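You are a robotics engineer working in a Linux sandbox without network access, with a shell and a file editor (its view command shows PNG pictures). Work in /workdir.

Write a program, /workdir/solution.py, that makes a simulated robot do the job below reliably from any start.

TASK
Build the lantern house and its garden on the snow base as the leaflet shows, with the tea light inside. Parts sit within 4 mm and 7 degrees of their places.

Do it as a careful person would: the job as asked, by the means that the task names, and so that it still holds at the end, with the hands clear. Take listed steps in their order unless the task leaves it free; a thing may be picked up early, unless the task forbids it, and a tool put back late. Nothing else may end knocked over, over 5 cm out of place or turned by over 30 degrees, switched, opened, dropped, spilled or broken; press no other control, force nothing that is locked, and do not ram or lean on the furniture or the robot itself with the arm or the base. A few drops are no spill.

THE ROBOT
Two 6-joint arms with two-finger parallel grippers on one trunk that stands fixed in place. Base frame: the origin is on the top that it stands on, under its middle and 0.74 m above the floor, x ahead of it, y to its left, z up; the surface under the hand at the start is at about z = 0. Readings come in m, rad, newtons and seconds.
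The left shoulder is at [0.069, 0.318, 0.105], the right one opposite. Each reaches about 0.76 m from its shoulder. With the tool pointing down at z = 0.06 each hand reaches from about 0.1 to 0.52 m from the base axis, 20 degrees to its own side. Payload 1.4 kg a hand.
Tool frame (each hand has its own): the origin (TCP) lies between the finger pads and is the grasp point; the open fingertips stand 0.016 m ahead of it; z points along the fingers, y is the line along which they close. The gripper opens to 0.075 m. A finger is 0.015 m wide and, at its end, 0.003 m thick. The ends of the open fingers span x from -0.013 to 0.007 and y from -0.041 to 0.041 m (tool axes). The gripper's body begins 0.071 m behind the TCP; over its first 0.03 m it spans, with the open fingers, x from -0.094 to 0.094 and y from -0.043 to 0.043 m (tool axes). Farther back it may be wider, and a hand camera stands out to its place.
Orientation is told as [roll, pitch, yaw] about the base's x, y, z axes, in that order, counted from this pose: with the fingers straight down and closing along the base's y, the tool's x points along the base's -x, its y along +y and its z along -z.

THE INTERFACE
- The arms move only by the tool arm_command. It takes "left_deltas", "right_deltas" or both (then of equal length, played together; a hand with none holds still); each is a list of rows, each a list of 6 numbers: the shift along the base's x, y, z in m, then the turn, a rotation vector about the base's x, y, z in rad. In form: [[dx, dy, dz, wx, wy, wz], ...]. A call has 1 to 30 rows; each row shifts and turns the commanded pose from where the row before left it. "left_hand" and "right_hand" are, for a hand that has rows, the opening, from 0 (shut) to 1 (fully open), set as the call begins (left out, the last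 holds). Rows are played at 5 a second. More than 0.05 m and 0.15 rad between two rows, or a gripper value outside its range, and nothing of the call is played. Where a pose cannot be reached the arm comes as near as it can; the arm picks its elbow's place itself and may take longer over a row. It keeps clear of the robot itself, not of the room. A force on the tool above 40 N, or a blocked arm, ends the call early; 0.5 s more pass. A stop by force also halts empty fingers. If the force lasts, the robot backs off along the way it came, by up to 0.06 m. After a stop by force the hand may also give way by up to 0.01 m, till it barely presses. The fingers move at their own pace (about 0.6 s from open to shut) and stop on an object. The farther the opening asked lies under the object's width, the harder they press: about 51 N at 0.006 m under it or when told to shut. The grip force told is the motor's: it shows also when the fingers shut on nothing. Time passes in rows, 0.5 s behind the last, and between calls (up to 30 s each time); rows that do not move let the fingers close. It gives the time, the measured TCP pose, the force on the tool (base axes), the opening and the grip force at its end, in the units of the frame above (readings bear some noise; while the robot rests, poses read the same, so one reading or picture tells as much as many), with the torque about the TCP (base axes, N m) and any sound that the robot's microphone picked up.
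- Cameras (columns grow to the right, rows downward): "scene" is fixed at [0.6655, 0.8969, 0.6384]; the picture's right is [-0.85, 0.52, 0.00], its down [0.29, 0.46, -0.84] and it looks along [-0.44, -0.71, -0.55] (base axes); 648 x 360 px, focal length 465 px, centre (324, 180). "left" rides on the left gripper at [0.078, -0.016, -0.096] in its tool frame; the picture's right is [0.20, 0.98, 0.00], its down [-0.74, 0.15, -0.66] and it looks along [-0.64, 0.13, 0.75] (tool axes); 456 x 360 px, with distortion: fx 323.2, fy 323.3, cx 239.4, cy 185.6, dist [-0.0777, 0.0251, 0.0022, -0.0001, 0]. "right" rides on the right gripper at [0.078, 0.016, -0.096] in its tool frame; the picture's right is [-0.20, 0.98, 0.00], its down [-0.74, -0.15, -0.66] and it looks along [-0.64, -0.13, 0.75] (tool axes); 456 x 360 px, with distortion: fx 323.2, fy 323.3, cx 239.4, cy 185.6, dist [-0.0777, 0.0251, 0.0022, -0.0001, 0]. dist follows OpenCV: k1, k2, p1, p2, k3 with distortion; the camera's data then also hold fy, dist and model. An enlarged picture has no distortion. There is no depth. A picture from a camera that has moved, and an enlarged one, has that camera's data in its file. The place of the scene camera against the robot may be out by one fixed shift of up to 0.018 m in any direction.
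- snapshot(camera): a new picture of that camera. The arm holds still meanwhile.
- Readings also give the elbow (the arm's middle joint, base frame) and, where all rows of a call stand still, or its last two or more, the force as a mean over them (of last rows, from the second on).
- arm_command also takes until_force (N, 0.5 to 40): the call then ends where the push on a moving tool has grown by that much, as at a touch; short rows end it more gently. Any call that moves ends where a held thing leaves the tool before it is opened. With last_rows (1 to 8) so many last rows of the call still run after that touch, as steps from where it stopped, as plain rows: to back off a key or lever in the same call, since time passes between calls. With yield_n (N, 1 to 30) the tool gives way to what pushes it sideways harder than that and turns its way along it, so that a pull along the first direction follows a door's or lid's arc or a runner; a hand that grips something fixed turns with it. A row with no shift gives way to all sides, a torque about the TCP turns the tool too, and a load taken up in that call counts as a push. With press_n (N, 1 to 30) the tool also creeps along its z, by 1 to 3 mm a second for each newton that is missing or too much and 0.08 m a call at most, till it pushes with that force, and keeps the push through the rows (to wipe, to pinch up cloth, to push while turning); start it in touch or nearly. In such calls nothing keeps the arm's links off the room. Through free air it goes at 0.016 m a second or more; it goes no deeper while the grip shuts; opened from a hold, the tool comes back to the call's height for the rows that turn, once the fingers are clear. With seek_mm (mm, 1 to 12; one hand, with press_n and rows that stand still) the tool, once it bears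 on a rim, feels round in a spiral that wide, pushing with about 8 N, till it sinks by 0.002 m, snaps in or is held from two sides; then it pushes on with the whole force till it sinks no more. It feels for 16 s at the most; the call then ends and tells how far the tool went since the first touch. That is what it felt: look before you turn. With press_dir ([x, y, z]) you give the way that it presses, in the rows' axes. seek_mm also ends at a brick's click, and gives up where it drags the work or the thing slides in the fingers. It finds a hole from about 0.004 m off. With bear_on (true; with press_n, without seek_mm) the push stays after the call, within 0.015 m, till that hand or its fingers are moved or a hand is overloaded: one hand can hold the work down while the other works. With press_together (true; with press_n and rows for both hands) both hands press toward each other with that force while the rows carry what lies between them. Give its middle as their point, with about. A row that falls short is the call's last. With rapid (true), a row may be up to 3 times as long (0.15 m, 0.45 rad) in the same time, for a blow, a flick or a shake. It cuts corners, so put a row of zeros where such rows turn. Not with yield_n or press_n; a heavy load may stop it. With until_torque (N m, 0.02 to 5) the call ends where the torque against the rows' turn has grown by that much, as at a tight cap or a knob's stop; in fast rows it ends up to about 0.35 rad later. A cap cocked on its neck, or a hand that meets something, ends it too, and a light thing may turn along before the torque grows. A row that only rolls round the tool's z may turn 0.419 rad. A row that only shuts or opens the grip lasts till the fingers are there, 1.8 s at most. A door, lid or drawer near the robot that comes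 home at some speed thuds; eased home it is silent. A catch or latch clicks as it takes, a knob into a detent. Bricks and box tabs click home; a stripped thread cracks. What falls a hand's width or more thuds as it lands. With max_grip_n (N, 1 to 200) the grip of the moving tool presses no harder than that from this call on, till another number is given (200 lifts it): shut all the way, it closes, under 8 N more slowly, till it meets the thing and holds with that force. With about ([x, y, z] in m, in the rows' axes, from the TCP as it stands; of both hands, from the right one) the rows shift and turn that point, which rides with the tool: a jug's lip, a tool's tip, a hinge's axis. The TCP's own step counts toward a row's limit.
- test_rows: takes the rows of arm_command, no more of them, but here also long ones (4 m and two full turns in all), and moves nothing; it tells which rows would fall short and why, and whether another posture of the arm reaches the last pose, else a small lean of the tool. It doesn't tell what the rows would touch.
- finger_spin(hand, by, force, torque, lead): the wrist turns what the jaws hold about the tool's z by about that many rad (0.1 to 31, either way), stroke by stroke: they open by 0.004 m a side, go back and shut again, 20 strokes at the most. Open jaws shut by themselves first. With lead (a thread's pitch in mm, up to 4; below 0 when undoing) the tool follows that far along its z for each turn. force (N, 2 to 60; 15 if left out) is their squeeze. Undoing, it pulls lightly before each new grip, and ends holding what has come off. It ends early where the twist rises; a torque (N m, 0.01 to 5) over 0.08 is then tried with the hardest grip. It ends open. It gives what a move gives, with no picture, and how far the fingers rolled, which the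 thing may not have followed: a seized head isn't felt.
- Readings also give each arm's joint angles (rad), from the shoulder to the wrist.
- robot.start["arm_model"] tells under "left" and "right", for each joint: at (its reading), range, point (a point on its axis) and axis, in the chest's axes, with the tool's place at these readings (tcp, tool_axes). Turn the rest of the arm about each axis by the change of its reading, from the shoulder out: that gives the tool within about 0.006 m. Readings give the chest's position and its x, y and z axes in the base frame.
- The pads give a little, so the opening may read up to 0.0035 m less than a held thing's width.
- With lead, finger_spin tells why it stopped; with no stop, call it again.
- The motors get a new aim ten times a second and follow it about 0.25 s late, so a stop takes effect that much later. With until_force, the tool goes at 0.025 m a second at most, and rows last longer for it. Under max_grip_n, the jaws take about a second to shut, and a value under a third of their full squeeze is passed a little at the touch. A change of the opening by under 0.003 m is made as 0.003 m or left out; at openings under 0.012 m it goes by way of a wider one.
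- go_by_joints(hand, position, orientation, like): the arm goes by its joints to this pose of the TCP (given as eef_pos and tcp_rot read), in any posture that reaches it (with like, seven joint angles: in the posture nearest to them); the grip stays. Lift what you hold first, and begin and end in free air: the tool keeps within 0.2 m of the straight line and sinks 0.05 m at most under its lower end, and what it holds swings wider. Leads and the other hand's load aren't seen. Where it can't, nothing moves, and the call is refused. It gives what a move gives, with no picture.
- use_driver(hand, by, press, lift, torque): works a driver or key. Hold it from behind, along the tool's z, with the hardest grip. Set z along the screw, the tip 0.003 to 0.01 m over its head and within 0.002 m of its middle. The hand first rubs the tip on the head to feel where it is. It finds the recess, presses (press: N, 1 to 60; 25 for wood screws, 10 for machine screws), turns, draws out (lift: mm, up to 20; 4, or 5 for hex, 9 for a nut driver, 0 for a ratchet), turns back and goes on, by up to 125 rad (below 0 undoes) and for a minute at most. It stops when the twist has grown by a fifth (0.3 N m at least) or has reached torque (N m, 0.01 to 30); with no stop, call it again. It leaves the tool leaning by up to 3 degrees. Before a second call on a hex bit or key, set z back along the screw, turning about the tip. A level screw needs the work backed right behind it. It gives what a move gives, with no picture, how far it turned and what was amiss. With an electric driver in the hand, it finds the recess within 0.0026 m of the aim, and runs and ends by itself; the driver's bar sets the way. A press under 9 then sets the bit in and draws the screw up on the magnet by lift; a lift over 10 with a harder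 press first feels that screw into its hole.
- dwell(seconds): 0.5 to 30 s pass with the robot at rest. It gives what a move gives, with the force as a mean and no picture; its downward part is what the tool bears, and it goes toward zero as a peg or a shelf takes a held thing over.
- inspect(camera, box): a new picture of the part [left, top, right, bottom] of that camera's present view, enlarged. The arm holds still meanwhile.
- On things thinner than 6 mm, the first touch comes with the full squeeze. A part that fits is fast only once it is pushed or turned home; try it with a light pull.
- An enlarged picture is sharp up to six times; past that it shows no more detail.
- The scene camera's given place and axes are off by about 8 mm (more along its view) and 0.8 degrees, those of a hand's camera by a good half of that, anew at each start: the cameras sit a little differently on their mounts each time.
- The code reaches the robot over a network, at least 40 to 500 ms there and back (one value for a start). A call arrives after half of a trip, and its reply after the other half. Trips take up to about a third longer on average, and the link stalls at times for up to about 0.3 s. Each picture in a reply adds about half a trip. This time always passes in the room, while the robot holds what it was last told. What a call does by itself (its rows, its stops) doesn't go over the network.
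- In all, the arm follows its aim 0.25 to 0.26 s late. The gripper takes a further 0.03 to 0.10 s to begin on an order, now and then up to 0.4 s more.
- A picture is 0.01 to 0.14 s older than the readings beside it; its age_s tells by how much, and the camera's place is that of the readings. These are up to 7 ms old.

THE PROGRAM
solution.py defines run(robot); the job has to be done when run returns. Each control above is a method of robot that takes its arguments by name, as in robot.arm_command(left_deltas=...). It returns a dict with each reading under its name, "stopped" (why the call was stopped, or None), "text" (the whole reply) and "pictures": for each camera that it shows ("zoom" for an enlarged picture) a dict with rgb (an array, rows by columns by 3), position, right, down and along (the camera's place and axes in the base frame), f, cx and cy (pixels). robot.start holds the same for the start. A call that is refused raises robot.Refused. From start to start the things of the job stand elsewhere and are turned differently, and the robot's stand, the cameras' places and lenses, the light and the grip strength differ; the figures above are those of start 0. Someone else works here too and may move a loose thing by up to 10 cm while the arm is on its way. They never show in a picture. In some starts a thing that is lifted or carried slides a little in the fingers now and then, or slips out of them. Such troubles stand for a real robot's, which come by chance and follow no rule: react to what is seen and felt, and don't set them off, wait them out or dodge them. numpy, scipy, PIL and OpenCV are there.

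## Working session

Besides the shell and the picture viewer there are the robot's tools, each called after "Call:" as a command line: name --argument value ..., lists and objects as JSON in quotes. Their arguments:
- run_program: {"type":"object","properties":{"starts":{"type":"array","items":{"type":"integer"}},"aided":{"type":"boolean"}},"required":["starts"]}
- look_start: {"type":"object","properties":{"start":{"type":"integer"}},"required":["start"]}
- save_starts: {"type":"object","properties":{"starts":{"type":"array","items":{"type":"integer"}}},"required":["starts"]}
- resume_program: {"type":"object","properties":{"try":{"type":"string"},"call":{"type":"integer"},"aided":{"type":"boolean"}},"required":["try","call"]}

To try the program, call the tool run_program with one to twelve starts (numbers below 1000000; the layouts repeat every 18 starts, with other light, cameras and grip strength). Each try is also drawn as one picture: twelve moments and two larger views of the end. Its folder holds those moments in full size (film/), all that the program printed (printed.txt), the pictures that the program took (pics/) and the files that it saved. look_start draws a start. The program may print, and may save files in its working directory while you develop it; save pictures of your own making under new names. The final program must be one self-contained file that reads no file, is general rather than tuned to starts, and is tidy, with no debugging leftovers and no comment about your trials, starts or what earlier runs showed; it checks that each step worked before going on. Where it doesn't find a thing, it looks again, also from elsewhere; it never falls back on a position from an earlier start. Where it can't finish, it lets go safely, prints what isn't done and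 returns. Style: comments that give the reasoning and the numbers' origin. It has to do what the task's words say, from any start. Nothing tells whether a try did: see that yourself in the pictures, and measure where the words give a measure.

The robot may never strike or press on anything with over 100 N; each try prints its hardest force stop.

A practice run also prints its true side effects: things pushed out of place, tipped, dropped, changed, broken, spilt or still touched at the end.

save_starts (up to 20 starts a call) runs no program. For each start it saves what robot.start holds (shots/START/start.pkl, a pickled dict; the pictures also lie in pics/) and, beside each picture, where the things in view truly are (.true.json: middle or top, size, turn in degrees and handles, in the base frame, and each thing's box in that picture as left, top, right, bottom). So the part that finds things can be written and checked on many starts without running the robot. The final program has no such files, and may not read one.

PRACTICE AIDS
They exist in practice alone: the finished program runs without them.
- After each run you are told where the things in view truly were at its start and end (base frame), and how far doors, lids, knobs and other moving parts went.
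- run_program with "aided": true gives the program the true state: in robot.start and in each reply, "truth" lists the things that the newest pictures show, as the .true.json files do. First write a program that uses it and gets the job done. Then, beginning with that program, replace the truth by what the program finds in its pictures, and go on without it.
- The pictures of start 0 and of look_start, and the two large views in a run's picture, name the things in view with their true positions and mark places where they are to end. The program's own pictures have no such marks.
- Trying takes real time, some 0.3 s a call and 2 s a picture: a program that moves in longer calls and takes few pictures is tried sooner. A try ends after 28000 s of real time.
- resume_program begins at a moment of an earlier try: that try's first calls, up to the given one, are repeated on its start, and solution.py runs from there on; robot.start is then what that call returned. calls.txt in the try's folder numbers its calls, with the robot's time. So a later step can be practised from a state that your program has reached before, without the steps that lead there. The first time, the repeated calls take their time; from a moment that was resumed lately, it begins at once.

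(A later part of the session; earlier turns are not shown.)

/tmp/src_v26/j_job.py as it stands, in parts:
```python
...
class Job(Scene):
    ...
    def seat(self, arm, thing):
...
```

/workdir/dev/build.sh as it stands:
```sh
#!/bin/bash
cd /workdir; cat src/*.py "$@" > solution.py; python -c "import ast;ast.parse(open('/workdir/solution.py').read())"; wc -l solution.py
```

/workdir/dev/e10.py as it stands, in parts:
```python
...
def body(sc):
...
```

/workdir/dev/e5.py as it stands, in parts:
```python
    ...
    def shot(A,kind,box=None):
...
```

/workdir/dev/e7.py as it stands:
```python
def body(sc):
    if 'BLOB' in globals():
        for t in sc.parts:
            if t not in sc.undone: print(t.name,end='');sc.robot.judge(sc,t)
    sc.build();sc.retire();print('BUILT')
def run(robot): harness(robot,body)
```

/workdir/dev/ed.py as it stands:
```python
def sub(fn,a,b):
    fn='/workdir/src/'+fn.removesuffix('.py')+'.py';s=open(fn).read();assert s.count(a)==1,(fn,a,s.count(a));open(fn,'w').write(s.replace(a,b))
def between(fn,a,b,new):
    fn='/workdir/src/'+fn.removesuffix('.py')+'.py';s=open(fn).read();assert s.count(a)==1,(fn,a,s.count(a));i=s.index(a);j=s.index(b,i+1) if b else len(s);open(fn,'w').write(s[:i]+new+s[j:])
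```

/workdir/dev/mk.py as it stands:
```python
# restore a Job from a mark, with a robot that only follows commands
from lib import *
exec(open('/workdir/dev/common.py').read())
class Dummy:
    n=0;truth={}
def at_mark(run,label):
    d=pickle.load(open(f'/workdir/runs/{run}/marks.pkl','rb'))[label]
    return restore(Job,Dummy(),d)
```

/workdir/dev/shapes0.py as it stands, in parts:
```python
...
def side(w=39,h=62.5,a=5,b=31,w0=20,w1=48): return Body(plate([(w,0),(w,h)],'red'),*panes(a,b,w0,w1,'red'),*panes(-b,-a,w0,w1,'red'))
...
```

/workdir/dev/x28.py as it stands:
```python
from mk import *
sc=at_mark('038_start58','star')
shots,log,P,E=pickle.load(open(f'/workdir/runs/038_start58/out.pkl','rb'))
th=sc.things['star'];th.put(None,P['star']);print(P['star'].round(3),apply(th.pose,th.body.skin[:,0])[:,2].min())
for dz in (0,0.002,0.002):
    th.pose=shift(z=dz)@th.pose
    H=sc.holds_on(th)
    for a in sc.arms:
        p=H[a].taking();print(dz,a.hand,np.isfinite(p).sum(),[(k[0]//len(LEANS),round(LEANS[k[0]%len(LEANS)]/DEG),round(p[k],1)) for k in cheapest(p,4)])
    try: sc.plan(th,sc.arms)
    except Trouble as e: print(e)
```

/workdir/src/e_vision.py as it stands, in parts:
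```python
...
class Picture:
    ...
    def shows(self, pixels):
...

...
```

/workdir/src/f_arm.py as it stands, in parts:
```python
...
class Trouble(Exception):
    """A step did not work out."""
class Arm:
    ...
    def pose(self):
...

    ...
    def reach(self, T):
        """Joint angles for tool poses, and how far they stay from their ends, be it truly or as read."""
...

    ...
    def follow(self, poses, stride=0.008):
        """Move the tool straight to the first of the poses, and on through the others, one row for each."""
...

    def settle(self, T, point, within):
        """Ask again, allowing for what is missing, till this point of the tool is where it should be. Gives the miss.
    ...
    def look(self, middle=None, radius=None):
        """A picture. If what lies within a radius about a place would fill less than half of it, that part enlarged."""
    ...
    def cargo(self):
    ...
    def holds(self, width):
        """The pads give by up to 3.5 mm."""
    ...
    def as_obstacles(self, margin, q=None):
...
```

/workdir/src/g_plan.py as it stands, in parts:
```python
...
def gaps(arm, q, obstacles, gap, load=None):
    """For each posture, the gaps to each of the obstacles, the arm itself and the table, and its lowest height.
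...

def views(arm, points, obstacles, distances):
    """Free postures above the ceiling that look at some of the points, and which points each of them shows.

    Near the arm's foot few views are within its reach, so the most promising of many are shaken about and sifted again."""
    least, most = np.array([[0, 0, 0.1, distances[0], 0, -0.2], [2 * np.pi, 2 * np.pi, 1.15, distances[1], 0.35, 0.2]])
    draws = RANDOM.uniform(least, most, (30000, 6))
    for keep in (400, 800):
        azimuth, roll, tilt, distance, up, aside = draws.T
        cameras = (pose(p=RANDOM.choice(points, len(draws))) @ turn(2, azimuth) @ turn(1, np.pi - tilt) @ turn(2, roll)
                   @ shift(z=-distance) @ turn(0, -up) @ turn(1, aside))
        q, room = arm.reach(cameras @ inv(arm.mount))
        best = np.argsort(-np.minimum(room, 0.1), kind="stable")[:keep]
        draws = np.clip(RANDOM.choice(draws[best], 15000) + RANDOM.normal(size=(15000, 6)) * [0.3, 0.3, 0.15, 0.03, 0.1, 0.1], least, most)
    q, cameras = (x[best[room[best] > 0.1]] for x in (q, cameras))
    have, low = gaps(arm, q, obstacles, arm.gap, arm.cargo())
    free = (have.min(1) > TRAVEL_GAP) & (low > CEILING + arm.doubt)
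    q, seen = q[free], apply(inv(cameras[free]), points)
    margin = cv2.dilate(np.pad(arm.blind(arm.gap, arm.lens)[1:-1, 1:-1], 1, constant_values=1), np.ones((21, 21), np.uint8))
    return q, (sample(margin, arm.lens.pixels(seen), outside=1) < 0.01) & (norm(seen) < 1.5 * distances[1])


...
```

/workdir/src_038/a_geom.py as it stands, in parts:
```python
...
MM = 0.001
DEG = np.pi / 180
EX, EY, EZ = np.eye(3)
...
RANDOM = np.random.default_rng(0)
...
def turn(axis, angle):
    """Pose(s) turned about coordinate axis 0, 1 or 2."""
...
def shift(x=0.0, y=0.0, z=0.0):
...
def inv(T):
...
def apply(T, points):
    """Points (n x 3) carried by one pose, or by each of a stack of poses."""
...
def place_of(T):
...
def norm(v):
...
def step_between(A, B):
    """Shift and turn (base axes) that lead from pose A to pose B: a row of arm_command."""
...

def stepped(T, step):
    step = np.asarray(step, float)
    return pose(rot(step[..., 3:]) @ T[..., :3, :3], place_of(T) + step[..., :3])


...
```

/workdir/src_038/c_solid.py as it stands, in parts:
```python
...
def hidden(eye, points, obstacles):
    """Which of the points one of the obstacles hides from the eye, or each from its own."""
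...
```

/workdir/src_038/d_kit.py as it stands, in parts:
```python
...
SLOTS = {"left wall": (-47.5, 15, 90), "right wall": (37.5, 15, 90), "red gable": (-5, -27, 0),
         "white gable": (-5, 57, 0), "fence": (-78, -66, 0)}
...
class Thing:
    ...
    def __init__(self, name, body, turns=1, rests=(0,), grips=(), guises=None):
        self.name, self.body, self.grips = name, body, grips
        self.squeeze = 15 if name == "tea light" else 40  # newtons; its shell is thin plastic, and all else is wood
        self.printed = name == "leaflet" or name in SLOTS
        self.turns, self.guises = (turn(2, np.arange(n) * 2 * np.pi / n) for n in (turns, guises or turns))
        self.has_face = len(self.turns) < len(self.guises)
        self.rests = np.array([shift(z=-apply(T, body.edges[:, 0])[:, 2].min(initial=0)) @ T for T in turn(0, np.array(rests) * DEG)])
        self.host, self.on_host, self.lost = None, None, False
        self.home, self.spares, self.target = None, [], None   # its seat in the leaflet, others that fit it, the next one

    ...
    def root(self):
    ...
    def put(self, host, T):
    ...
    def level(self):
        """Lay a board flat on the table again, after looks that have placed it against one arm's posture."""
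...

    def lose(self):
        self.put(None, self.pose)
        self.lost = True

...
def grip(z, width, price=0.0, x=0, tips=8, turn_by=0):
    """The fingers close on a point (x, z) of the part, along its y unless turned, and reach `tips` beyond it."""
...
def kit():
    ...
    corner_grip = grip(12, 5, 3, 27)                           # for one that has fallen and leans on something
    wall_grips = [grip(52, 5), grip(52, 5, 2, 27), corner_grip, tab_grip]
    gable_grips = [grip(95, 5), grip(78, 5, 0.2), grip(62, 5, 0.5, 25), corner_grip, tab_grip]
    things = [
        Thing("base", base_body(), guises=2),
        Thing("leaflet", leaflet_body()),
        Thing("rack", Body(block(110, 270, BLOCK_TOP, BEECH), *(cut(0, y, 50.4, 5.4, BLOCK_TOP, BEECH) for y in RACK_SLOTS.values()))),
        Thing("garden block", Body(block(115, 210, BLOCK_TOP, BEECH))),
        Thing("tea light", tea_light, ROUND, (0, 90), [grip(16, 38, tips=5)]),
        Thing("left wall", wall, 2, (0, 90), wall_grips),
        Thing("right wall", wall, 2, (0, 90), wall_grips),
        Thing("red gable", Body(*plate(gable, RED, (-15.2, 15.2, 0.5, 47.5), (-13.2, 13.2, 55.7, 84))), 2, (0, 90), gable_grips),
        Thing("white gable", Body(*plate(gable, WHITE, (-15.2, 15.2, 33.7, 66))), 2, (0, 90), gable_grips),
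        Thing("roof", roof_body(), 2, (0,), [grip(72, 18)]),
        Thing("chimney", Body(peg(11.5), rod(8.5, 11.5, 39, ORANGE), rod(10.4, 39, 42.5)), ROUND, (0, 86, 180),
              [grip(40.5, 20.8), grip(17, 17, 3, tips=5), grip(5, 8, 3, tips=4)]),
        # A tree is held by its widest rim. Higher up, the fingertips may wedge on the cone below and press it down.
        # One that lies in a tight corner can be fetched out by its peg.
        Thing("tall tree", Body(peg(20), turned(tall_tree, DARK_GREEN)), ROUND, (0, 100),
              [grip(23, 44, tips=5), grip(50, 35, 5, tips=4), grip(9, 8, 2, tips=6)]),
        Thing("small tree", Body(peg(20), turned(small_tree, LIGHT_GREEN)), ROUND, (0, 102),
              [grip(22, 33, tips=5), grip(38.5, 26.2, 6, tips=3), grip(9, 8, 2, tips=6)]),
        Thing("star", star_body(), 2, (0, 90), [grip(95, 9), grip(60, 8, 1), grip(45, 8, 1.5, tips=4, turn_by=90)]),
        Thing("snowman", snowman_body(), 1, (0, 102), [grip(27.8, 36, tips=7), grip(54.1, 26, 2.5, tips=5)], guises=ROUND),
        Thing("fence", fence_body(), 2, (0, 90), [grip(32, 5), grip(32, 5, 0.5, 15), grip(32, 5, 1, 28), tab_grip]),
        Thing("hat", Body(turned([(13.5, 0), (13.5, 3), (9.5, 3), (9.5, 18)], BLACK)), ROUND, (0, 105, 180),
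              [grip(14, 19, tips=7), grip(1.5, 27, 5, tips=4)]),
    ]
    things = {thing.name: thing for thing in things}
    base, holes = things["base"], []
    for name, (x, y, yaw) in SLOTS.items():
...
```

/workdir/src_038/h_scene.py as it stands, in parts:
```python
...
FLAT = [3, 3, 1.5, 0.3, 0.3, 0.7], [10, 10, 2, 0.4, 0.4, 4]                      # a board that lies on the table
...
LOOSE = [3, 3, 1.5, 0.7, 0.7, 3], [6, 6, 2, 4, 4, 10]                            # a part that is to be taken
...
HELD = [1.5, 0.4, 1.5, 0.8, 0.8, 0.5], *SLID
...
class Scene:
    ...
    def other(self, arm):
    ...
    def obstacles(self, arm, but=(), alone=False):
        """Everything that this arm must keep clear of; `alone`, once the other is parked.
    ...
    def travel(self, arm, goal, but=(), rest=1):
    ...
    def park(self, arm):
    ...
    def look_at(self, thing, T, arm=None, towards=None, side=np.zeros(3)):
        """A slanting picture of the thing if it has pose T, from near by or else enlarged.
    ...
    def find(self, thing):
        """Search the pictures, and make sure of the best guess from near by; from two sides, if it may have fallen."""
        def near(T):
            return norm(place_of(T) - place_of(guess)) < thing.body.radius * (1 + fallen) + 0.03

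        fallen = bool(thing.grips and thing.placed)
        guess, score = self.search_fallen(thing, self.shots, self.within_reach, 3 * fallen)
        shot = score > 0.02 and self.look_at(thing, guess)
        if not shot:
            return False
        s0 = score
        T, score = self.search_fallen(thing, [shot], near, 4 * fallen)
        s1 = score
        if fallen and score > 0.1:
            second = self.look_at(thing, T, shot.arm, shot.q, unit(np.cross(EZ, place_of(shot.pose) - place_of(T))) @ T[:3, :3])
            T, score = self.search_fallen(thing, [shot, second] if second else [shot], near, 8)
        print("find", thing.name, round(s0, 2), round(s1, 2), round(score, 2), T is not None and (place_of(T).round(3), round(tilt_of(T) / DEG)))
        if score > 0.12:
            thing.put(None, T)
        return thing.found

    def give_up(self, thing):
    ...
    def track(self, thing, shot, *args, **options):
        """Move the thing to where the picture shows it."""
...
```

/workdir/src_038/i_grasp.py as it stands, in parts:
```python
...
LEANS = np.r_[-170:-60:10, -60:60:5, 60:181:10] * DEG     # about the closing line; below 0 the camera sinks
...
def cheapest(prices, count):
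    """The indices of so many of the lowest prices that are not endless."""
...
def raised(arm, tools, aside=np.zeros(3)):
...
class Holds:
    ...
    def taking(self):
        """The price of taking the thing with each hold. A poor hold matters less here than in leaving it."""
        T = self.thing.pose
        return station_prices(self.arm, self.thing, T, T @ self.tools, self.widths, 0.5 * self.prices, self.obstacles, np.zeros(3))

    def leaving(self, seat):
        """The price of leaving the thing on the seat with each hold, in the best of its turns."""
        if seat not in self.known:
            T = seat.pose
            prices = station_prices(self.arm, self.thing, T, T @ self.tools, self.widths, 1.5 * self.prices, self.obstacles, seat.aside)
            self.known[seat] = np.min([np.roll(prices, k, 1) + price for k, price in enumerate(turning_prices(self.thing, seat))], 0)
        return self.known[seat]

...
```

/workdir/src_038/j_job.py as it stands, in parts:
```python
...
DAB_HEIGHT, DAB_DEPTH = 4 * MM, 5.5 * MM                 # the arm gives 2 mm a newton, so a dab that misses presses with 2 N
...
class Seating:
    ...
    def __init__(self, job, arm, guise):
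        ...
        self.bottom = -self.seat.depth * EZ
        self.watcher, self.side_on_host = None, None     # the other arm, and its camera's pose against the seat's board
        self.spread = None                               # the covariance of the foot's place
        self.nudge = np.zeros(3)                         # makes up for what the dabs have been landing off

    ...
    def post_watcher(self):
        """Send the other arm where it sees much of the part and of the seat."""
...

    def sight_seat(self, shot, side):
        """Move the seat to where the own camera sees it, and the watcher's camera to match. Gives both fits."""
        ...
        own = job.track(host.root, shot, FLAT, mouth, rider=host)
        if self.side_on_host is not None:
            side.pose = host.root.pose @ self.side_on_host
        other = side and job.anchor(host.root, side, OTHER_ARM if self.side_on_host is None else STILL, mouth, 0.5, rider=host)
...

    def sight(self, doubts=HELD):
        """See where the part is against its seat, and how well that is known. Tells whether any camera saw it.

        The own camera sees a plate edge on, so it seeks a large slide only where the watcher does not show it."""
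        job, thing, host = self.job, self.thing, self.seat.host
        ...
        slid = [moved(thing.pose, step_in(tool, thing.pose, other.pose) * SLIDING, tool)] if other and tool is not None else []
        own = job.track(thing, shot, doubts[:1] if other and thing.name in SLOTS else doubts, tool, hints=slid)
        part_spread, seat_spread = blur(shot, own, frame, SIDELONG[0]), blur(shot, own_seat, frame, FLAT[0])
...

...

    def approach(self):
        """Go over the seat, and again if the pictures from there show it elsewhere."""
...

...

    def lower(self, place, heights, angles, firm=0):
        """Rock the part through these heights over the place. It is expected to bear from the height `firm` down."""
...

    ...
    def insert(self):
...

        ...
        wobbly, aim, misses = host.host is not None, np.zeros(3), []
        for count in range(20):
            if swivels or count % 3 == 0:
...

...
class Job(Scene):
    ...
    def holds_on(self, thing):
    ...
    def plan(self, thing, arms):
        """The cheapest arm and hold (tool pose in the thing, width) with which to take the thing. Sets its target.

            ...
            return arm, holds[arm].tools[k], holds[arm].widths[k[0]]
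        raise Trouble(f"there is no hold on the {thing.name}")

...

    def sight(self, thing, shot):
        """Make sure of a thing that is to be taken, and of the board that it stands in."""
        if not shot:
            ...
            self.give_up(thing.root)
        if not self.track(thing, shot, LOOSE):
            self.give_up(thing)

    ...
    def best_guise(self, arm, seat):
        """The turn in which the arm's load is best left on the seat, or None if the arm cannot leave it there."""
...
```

```bash
cd /workdir/dev; python - <<'E'
from ed import *
between('g_plan','def views(','    have, low = gaps(arm, q, obstacles, arm.gap, arm.cargo())','''def views(arm, points, obstacles, distances):
    """Free postures above the ceiling that look at some of the points, and which points each of them shows.

    Near the arm's foot few views are within its reach, so the most promising of many are shaken about and sifted again."""
    least, most = [-np.pi, -np.pi, 0.1, distances[0], 0, -0.2], [np.pi, np.pi, 1.15, distances[1], 0.35, 0.2]
    draws, targets = RANDOM.uniform(least, most, (30000, 6)), RANDOM.choice(points, 30000)
    for keep in (500, 800):
        azimuth, roll, tilt, distance, up, aside = draws.T
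        cameras = (pose(p=targets) @ turn(2, azimuth) @ turn(1, np.pi - tilt) @ turn(2, roll)
                   @ shift(z=-distance) @ turn(0, -up) @ turn(1, aside))
        q, room = arm.reach(cameras @ inv(arm.mount))
        best = np.argsort(-np.minimum(room, 0.1), kind="stable")[:keep]
        again = RANDOM.choice(best, 15000)
        draws, targets = np.clip(RANDOM.normal(draws[again], [0.25, 0.25, 0.15, 0.03, 0.1, 0.1]), least, most), targets[again]
    q, cameras = (x[best[room[best] > 0.1]] for x in (q, cameras))
''')
sub('a_geom','''def stepped(T, step):''','''def alike(A, B, length, angle):
    return (norm(step_between(A, B).reshape(2, 3)) < [length, angle]).all()


def stepped(T, step):''')
# Seating
between('j_job','    def sight_seat(self','        if self.side_on_host is not None:\n            side.pose','''    def sight_board(self):
        """If the part or the house hides the board from the own camera, look at it from near by. Tells whether it did."""
        job, board = self.job, self.seat.host.root
        hidden_here = not job.track(board, job.look(self.arm), FLAT, pose(p=place_of(self.seat.pose)))
        if hidden_here:
            job.sight(board, job.look_at(board, board.pose, self.arm, self.arm.q), FLAT)
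        self.board_pose = board.pose
        return hidden_here

    def sight_seat(self, shot, side):
        """Move the seat to where the own camera sees it or last saw it, and the watcher's camera to match. Gives both fits."""
        job, host, mouth = self.job, self.seat.host, pose(p=place_of(self.seat.pose))
        host.root.pose = self.board_pose
        own = job.track(host.root, shot, FLAT, mouth, rider=host)
        self.board_pose = host.root.pose
''')
sub('j_job','''        self.spread = None                               # the covariance of the foot's place
''','''        self.board_pose = None                           # that board's pose, as the own camera has it
        self.spread = None                               # the covariance of the foot's place
''')
sub('j_job','''        The own camera sees a plate edge on, so it seeks a large slide only where the watcher does not show it."""''',
'''        The own camera sees a flat part edge on, so it seeks a large slide only where the watcher does not show it."""''')
sub('j_job','''doubts[:1] if other and thing.name in SLOTS else doubts''','''doubts[:1] if other and thing.flat else doubts''')
sub('d_kit','''        self.printed = name == "leaflet" or name in SLOTS
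''','''        self.printed, self.flat = name in ("leaflet", *SLOTS), name in ("star", *SLOTS)
''')
between('j_job','    def approach(self):','    def lower(self','''    def hover(self):
        return raised(self.arm, self.tool(self.bottom), self.seat.aside)

    def approach(self):
        """Go over the seat, and again if the pictures from there show it elsewhere."""
        job, arm = self.job, self.arm
        job.park(job.other(arm))
        if self.seat.host:
            self.seat.host.root.level()
        job.travel(arm, arm.reach(self.hover())[0], rest=2)
        if self.seat.host:
            if self.sight_board():
                job.park(job.other(arm))
                job.travel(arm, arm.reach(self.hover())[0], rest=2)
            self.post_watcher()
        for _ in range(2):
            self.sight()
            if alike(self.hover(), arm.pose, 8 * MM, 8 * DEG):
                break
            self.guise = job.best_guise(arm, self.seat)
            if self.guise is None:
                raise Trouble(f"the {self.thing.name} has slid in the fingers")
            job.travel(arm, arm.reach(self.hover())[0], rest=2)

    def poise(self, place, doubts=HELD):
        """Hold the part just over this place and look. If it has slid far in the fingers, the way has to be planned anew."""
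        tool = self.tool(place + DAB_HEIGHT * EZ + self.seat.own_aside / 4)
        self.arm.follow([tool], 0.004)
        if self.arm.settle(tool, place_of(self.thing.on_host), 1.2 * MM) > 6 * MM:
            raise Trouble(f"the {self.thing.name} does not get over its place")
        self.sight(doubts)
        if not (alike(tool, self.tool(place + DAB_HEIGHT * EZ), 0.015, 12 * DEG) and self.arm.holds(self.arm.load_width)):
            raise Trouble(f"the {self.thing.name} has slid in the fingers")

''')
sub('j_job','for count in range(20):','for count in range(14):')
sub('j_job','''    def sight(self, thing, shot):
        """Make sure of a thing that is to be taken, and of the board that it stands in."""''','''    def sight(self, thing, shot, doubts=LOOSE):
        """Make sure of a thing, and of the board that it stands in."""''')
sub('j_job','if not self.track(thing, shot, LOOSE):','if not self.track(thing, shot, doubts):')
# no hold -> look again
sub('j_job','''        raise Trouble(f"there is no hold on the {thing.name}")''','''        if not thing.host:
            thing.lose()                                     # it may not lie as it is thought to
        raise Trouble(f"there is no hold on the {thing.name}")''')
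# sunk estimates
sub('i_grasp','''        T = self.thing.pose
        return station_prices''','''        T = shift(z=self.thing.sunk_by(self.thing.pose)) @ self.thing.pose
        return station_prices''')
sub('d_kit','''    def lose(self):''','''    def sunk_by(self, T):
        """How far under the table it would reach with this pose. A picture tells a distance only to some millimetres."""
        return -apply(T, self.body.dots)[:, 2].min(initial=0)

    def lose(self):''')
sub('h_scene','''        if score > 0.12:
            thing.put(None, T)
''','''        if score > 0.12:
            line = place_of(shot.pose) - place_of(T)
            thing.put(None, pose(p=fallen * line * thing.sunk_by(T) / line[2]) @ T)
''')
sub('d_kit','''[grip(95, 9), grip(60, 8, 1), grip(45, 8, 1.5, tips=4, turn_by=90)]),''','''
              [grip(95, 9), grip(60, 8, 1), *(grip(z, 8, 1.5, tips=4, turn_by=90) for z in (20, 45))]),''')
sub('d_kit','(0, 90), \n','(0, 90),\n')
# the own camera should see the part on its seat
sub('i_grasp','''            self.known[seat] = np.min(''','''            eyes = place_of(T @ self.tools @ self.arm.mount)[np.isfinite(prices)]
            prices[np.isfinite(prices)] += 3 * hidden(eyes, apply(T, self.thing.body.middle[None]) + 0 * eyes, self.obstacles)
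            self.known[seat] = np.min(''')
sub('i_grasp','''in the best of its turns."""
        if seat not''','''in the best of its turns. The camera should see it."""
        if seat not''')
E
cd ..; dev/build.sh; cd dev; cat lib.py | head -20; cat > x27.py <<'E'
from mk import *
import time
sc=at_mark('038_start60','over star')
L,R=sc.arms
obs=sc.obstacles(L)+R.as_obstacles(0.035)
points=apply(sc.things['star'].pose,sc.things['star'].body.dots)
for _ in range(3):
    t=time.time();q,s=views(L,points,obs,(0.25,0.75));print(len(q),round(time.time()-t,2))
sc=at_mark('038_start60','star');th=sc.things['star']
t=time.time();sc.plan(th,sc.arms);print(time.time()-t)
H=sc.holds_on(th)
for a in sc.arms:
    for p in (H[a].taking(),H[a].leaving(th.home)):print(a.hand,np.isfinite(p).sum(),[(k[0]//len(LEANS),round(LEANS[k[0]%len(LEANS)]/DEG),round(p[k],1)) for k in cheapest(p,6)])
E
OMP_NUM_THREADS=1 python x27.py;OMP_NUM_THREADS=1 python x28.py | tail -9
```

```text
2451 solution.py
import sys,pickle,time,glob,os
for _f in sorted(glob.glob('/workdir/src/*.py')): exec(compile(open(_f).read(),_f,'exec'))
sys.path.insert(0,'/workdir/dev')
from v import grid,gam
from layouts import layout
np.set_printoptions(precision=4,suppress=True,linewidth=170)
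cam_T=camera_pose
def overlay(pic,body,T,obs=(),s=2,g=0.7,im=None,col=(255,0,255)):
    if im is None: im=cv2.resize(gam(pic.rgb,g),None,fx=s,fy=s,interpolation=cv2.INTER_CUBIC)
    o=Outline(pic,body,T,obs,2);px,cr=o.pixels,o.creases
    for p,c in zip(px,cr): cv2.circle(im,tuple(np.round(((p+.5)*s-.5)*16).astype(int)),12,(0,255,255) if c else col,-1,cv2.LINE_AA,4)
    return im
NAMES={'snow base':'base','battery tea light':'tea light','red door gable':'red gable','white back gable':'white gable','picket fence':'fence','grey roof':'roof','orange chimney':'chimney','tall fir tree':'tall tree','small fir tree':'small tree','wooden snowman':'snowman','star post':'star','black top hat':'hat','garden block':'garden block','wall block':'rack','lantern house leaflet':'leaflet'}
def true_poses(L):
    P={NAMES[t['name']]:standing(*t['centre'][:2],t['foot_top_z'][0],t['yaw']*DEG) for t in L if t['name'] in NAMES}
    if 'rack' not in P: P['rack']=P['white gable']@spot(0,-105,-6.5)
    for n,y in RACK_SLOTS.items():
        if n not in P: P[n]=P['rack']@spot(0,y,6.5)
    if 'leaflet' not in P: P['leaflet']=standing(0.645,P['base'][1,3],0,-np.pi/2)
    return P
1 0.68
2 0.4
0 0.42
  plan left 5.4 0 -40 
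0.36197686195373535
left 14 [(0, -40, 2.3), (0, -45, 2.3), (1, -40, 2.4), (1, -35, 2.4), (1, -45, 2.5), (0, -50, 2.6)]
left 82 [(0, 30, 0.9), (0, 30, 0.9), (0, 10, 1.0), (0, 10, 1.0), (0, 35, 1.1), (0, 35, 1.1)]
right 53 [(0, 30, 0.6), (0, 25, 0.6), (0, 35, 0.6), (0, 40, 0.7), (0, 20, 0.8), (0, 45, 0.9)]
right 4 [(0, -35, 6.5), (0, -35, 6.5), (0, -40, 7.3), (0, -40, 7.3)]
0 left 0 []
0 right 2 [(3, 90, 4.1), (2, 90, 6.0)]
  plan right 5.5 3 90 RELAY
0.002 left 0 []
0.002 right 2 [(3, 90, 4.1), (2, 90, 6.0)]
  plan right 5.5 3 90 RELAY
0.002 left 0 []
0.002 right 2 [(3, 90, 4.1), (2, 90, 6.0)]
  plan right 5.5 3 90 RELAY
```

```bash
cd /workdir/dev; python - <<'E'
from ed import *
between('j_job','    def sight_board(self):','    def sight_seat(self','''    def sight_board(self):
        """If the part or the house hides the seat's board from the own camera, look from near by and come back."""
        job, arm, board = self.job, self.arm, self.seat.host.root
        if not job.track(board, job.look(arm), FLAT, pose(p=place_of(self.seat.pose))):
            shot = job.look_at(board, board.pose, arm, arm.q)
            if shot and job.track(board, shot, FLAT) is False:
                job.give_up(board)
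            self.go_over()
        self.board_pose = board.pose

''')
between('j_job','    def approach(self):','    def poise(self','''    def go_over(self):
        self.job.travel(self.arm, self.arm.reach(self.hover())[0], rest=2)

    def approach(self):
        """Go over the seat, and again if the pictures from there show it elsewhere."""
        self.job.park(self.job.other(self.arm))
        if self.seat.host:
            self.seat.host.root.level()
        self.go_over()
        if self.seat.host:
            self.sight_board()
            self.post_watcher()
        for _ in range(2):
            self.sight()
            if alike(self.hover(), self.arm.pose, 8 * MM, 8 * DEG):
                break
            self.guise = self.job.best_guise(self.arm, self.seat)
            if self.guise is None:
                raise Trouble(f"the {self.thing.name} has slid in the fingers")
            self.go_over()

''')
sub('j_job','''                job.give_up(board)
            self.go_over()''','''                job.give_up(board)
            job.park(job.other(arm))
            self.go_over()''')
sub('j_job','''    def sight(self, thing, shot, doubts=LOOSE):
        """Make sure of a thing, and of the board that it stands in."""''','''    def sight(self, thing, shot):
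        """Make sure of a thing that is to be taken, and of the board that it stands in."""''')
sub('j_job','if not self.track(thing, shot, doubts):','if not self.track(thing, shot, LOOSE):')
E
cd ..; dev/build.sh dev/common.py dev/e7.py; python -c "import solution"
```

```text
2551 solution.py
```

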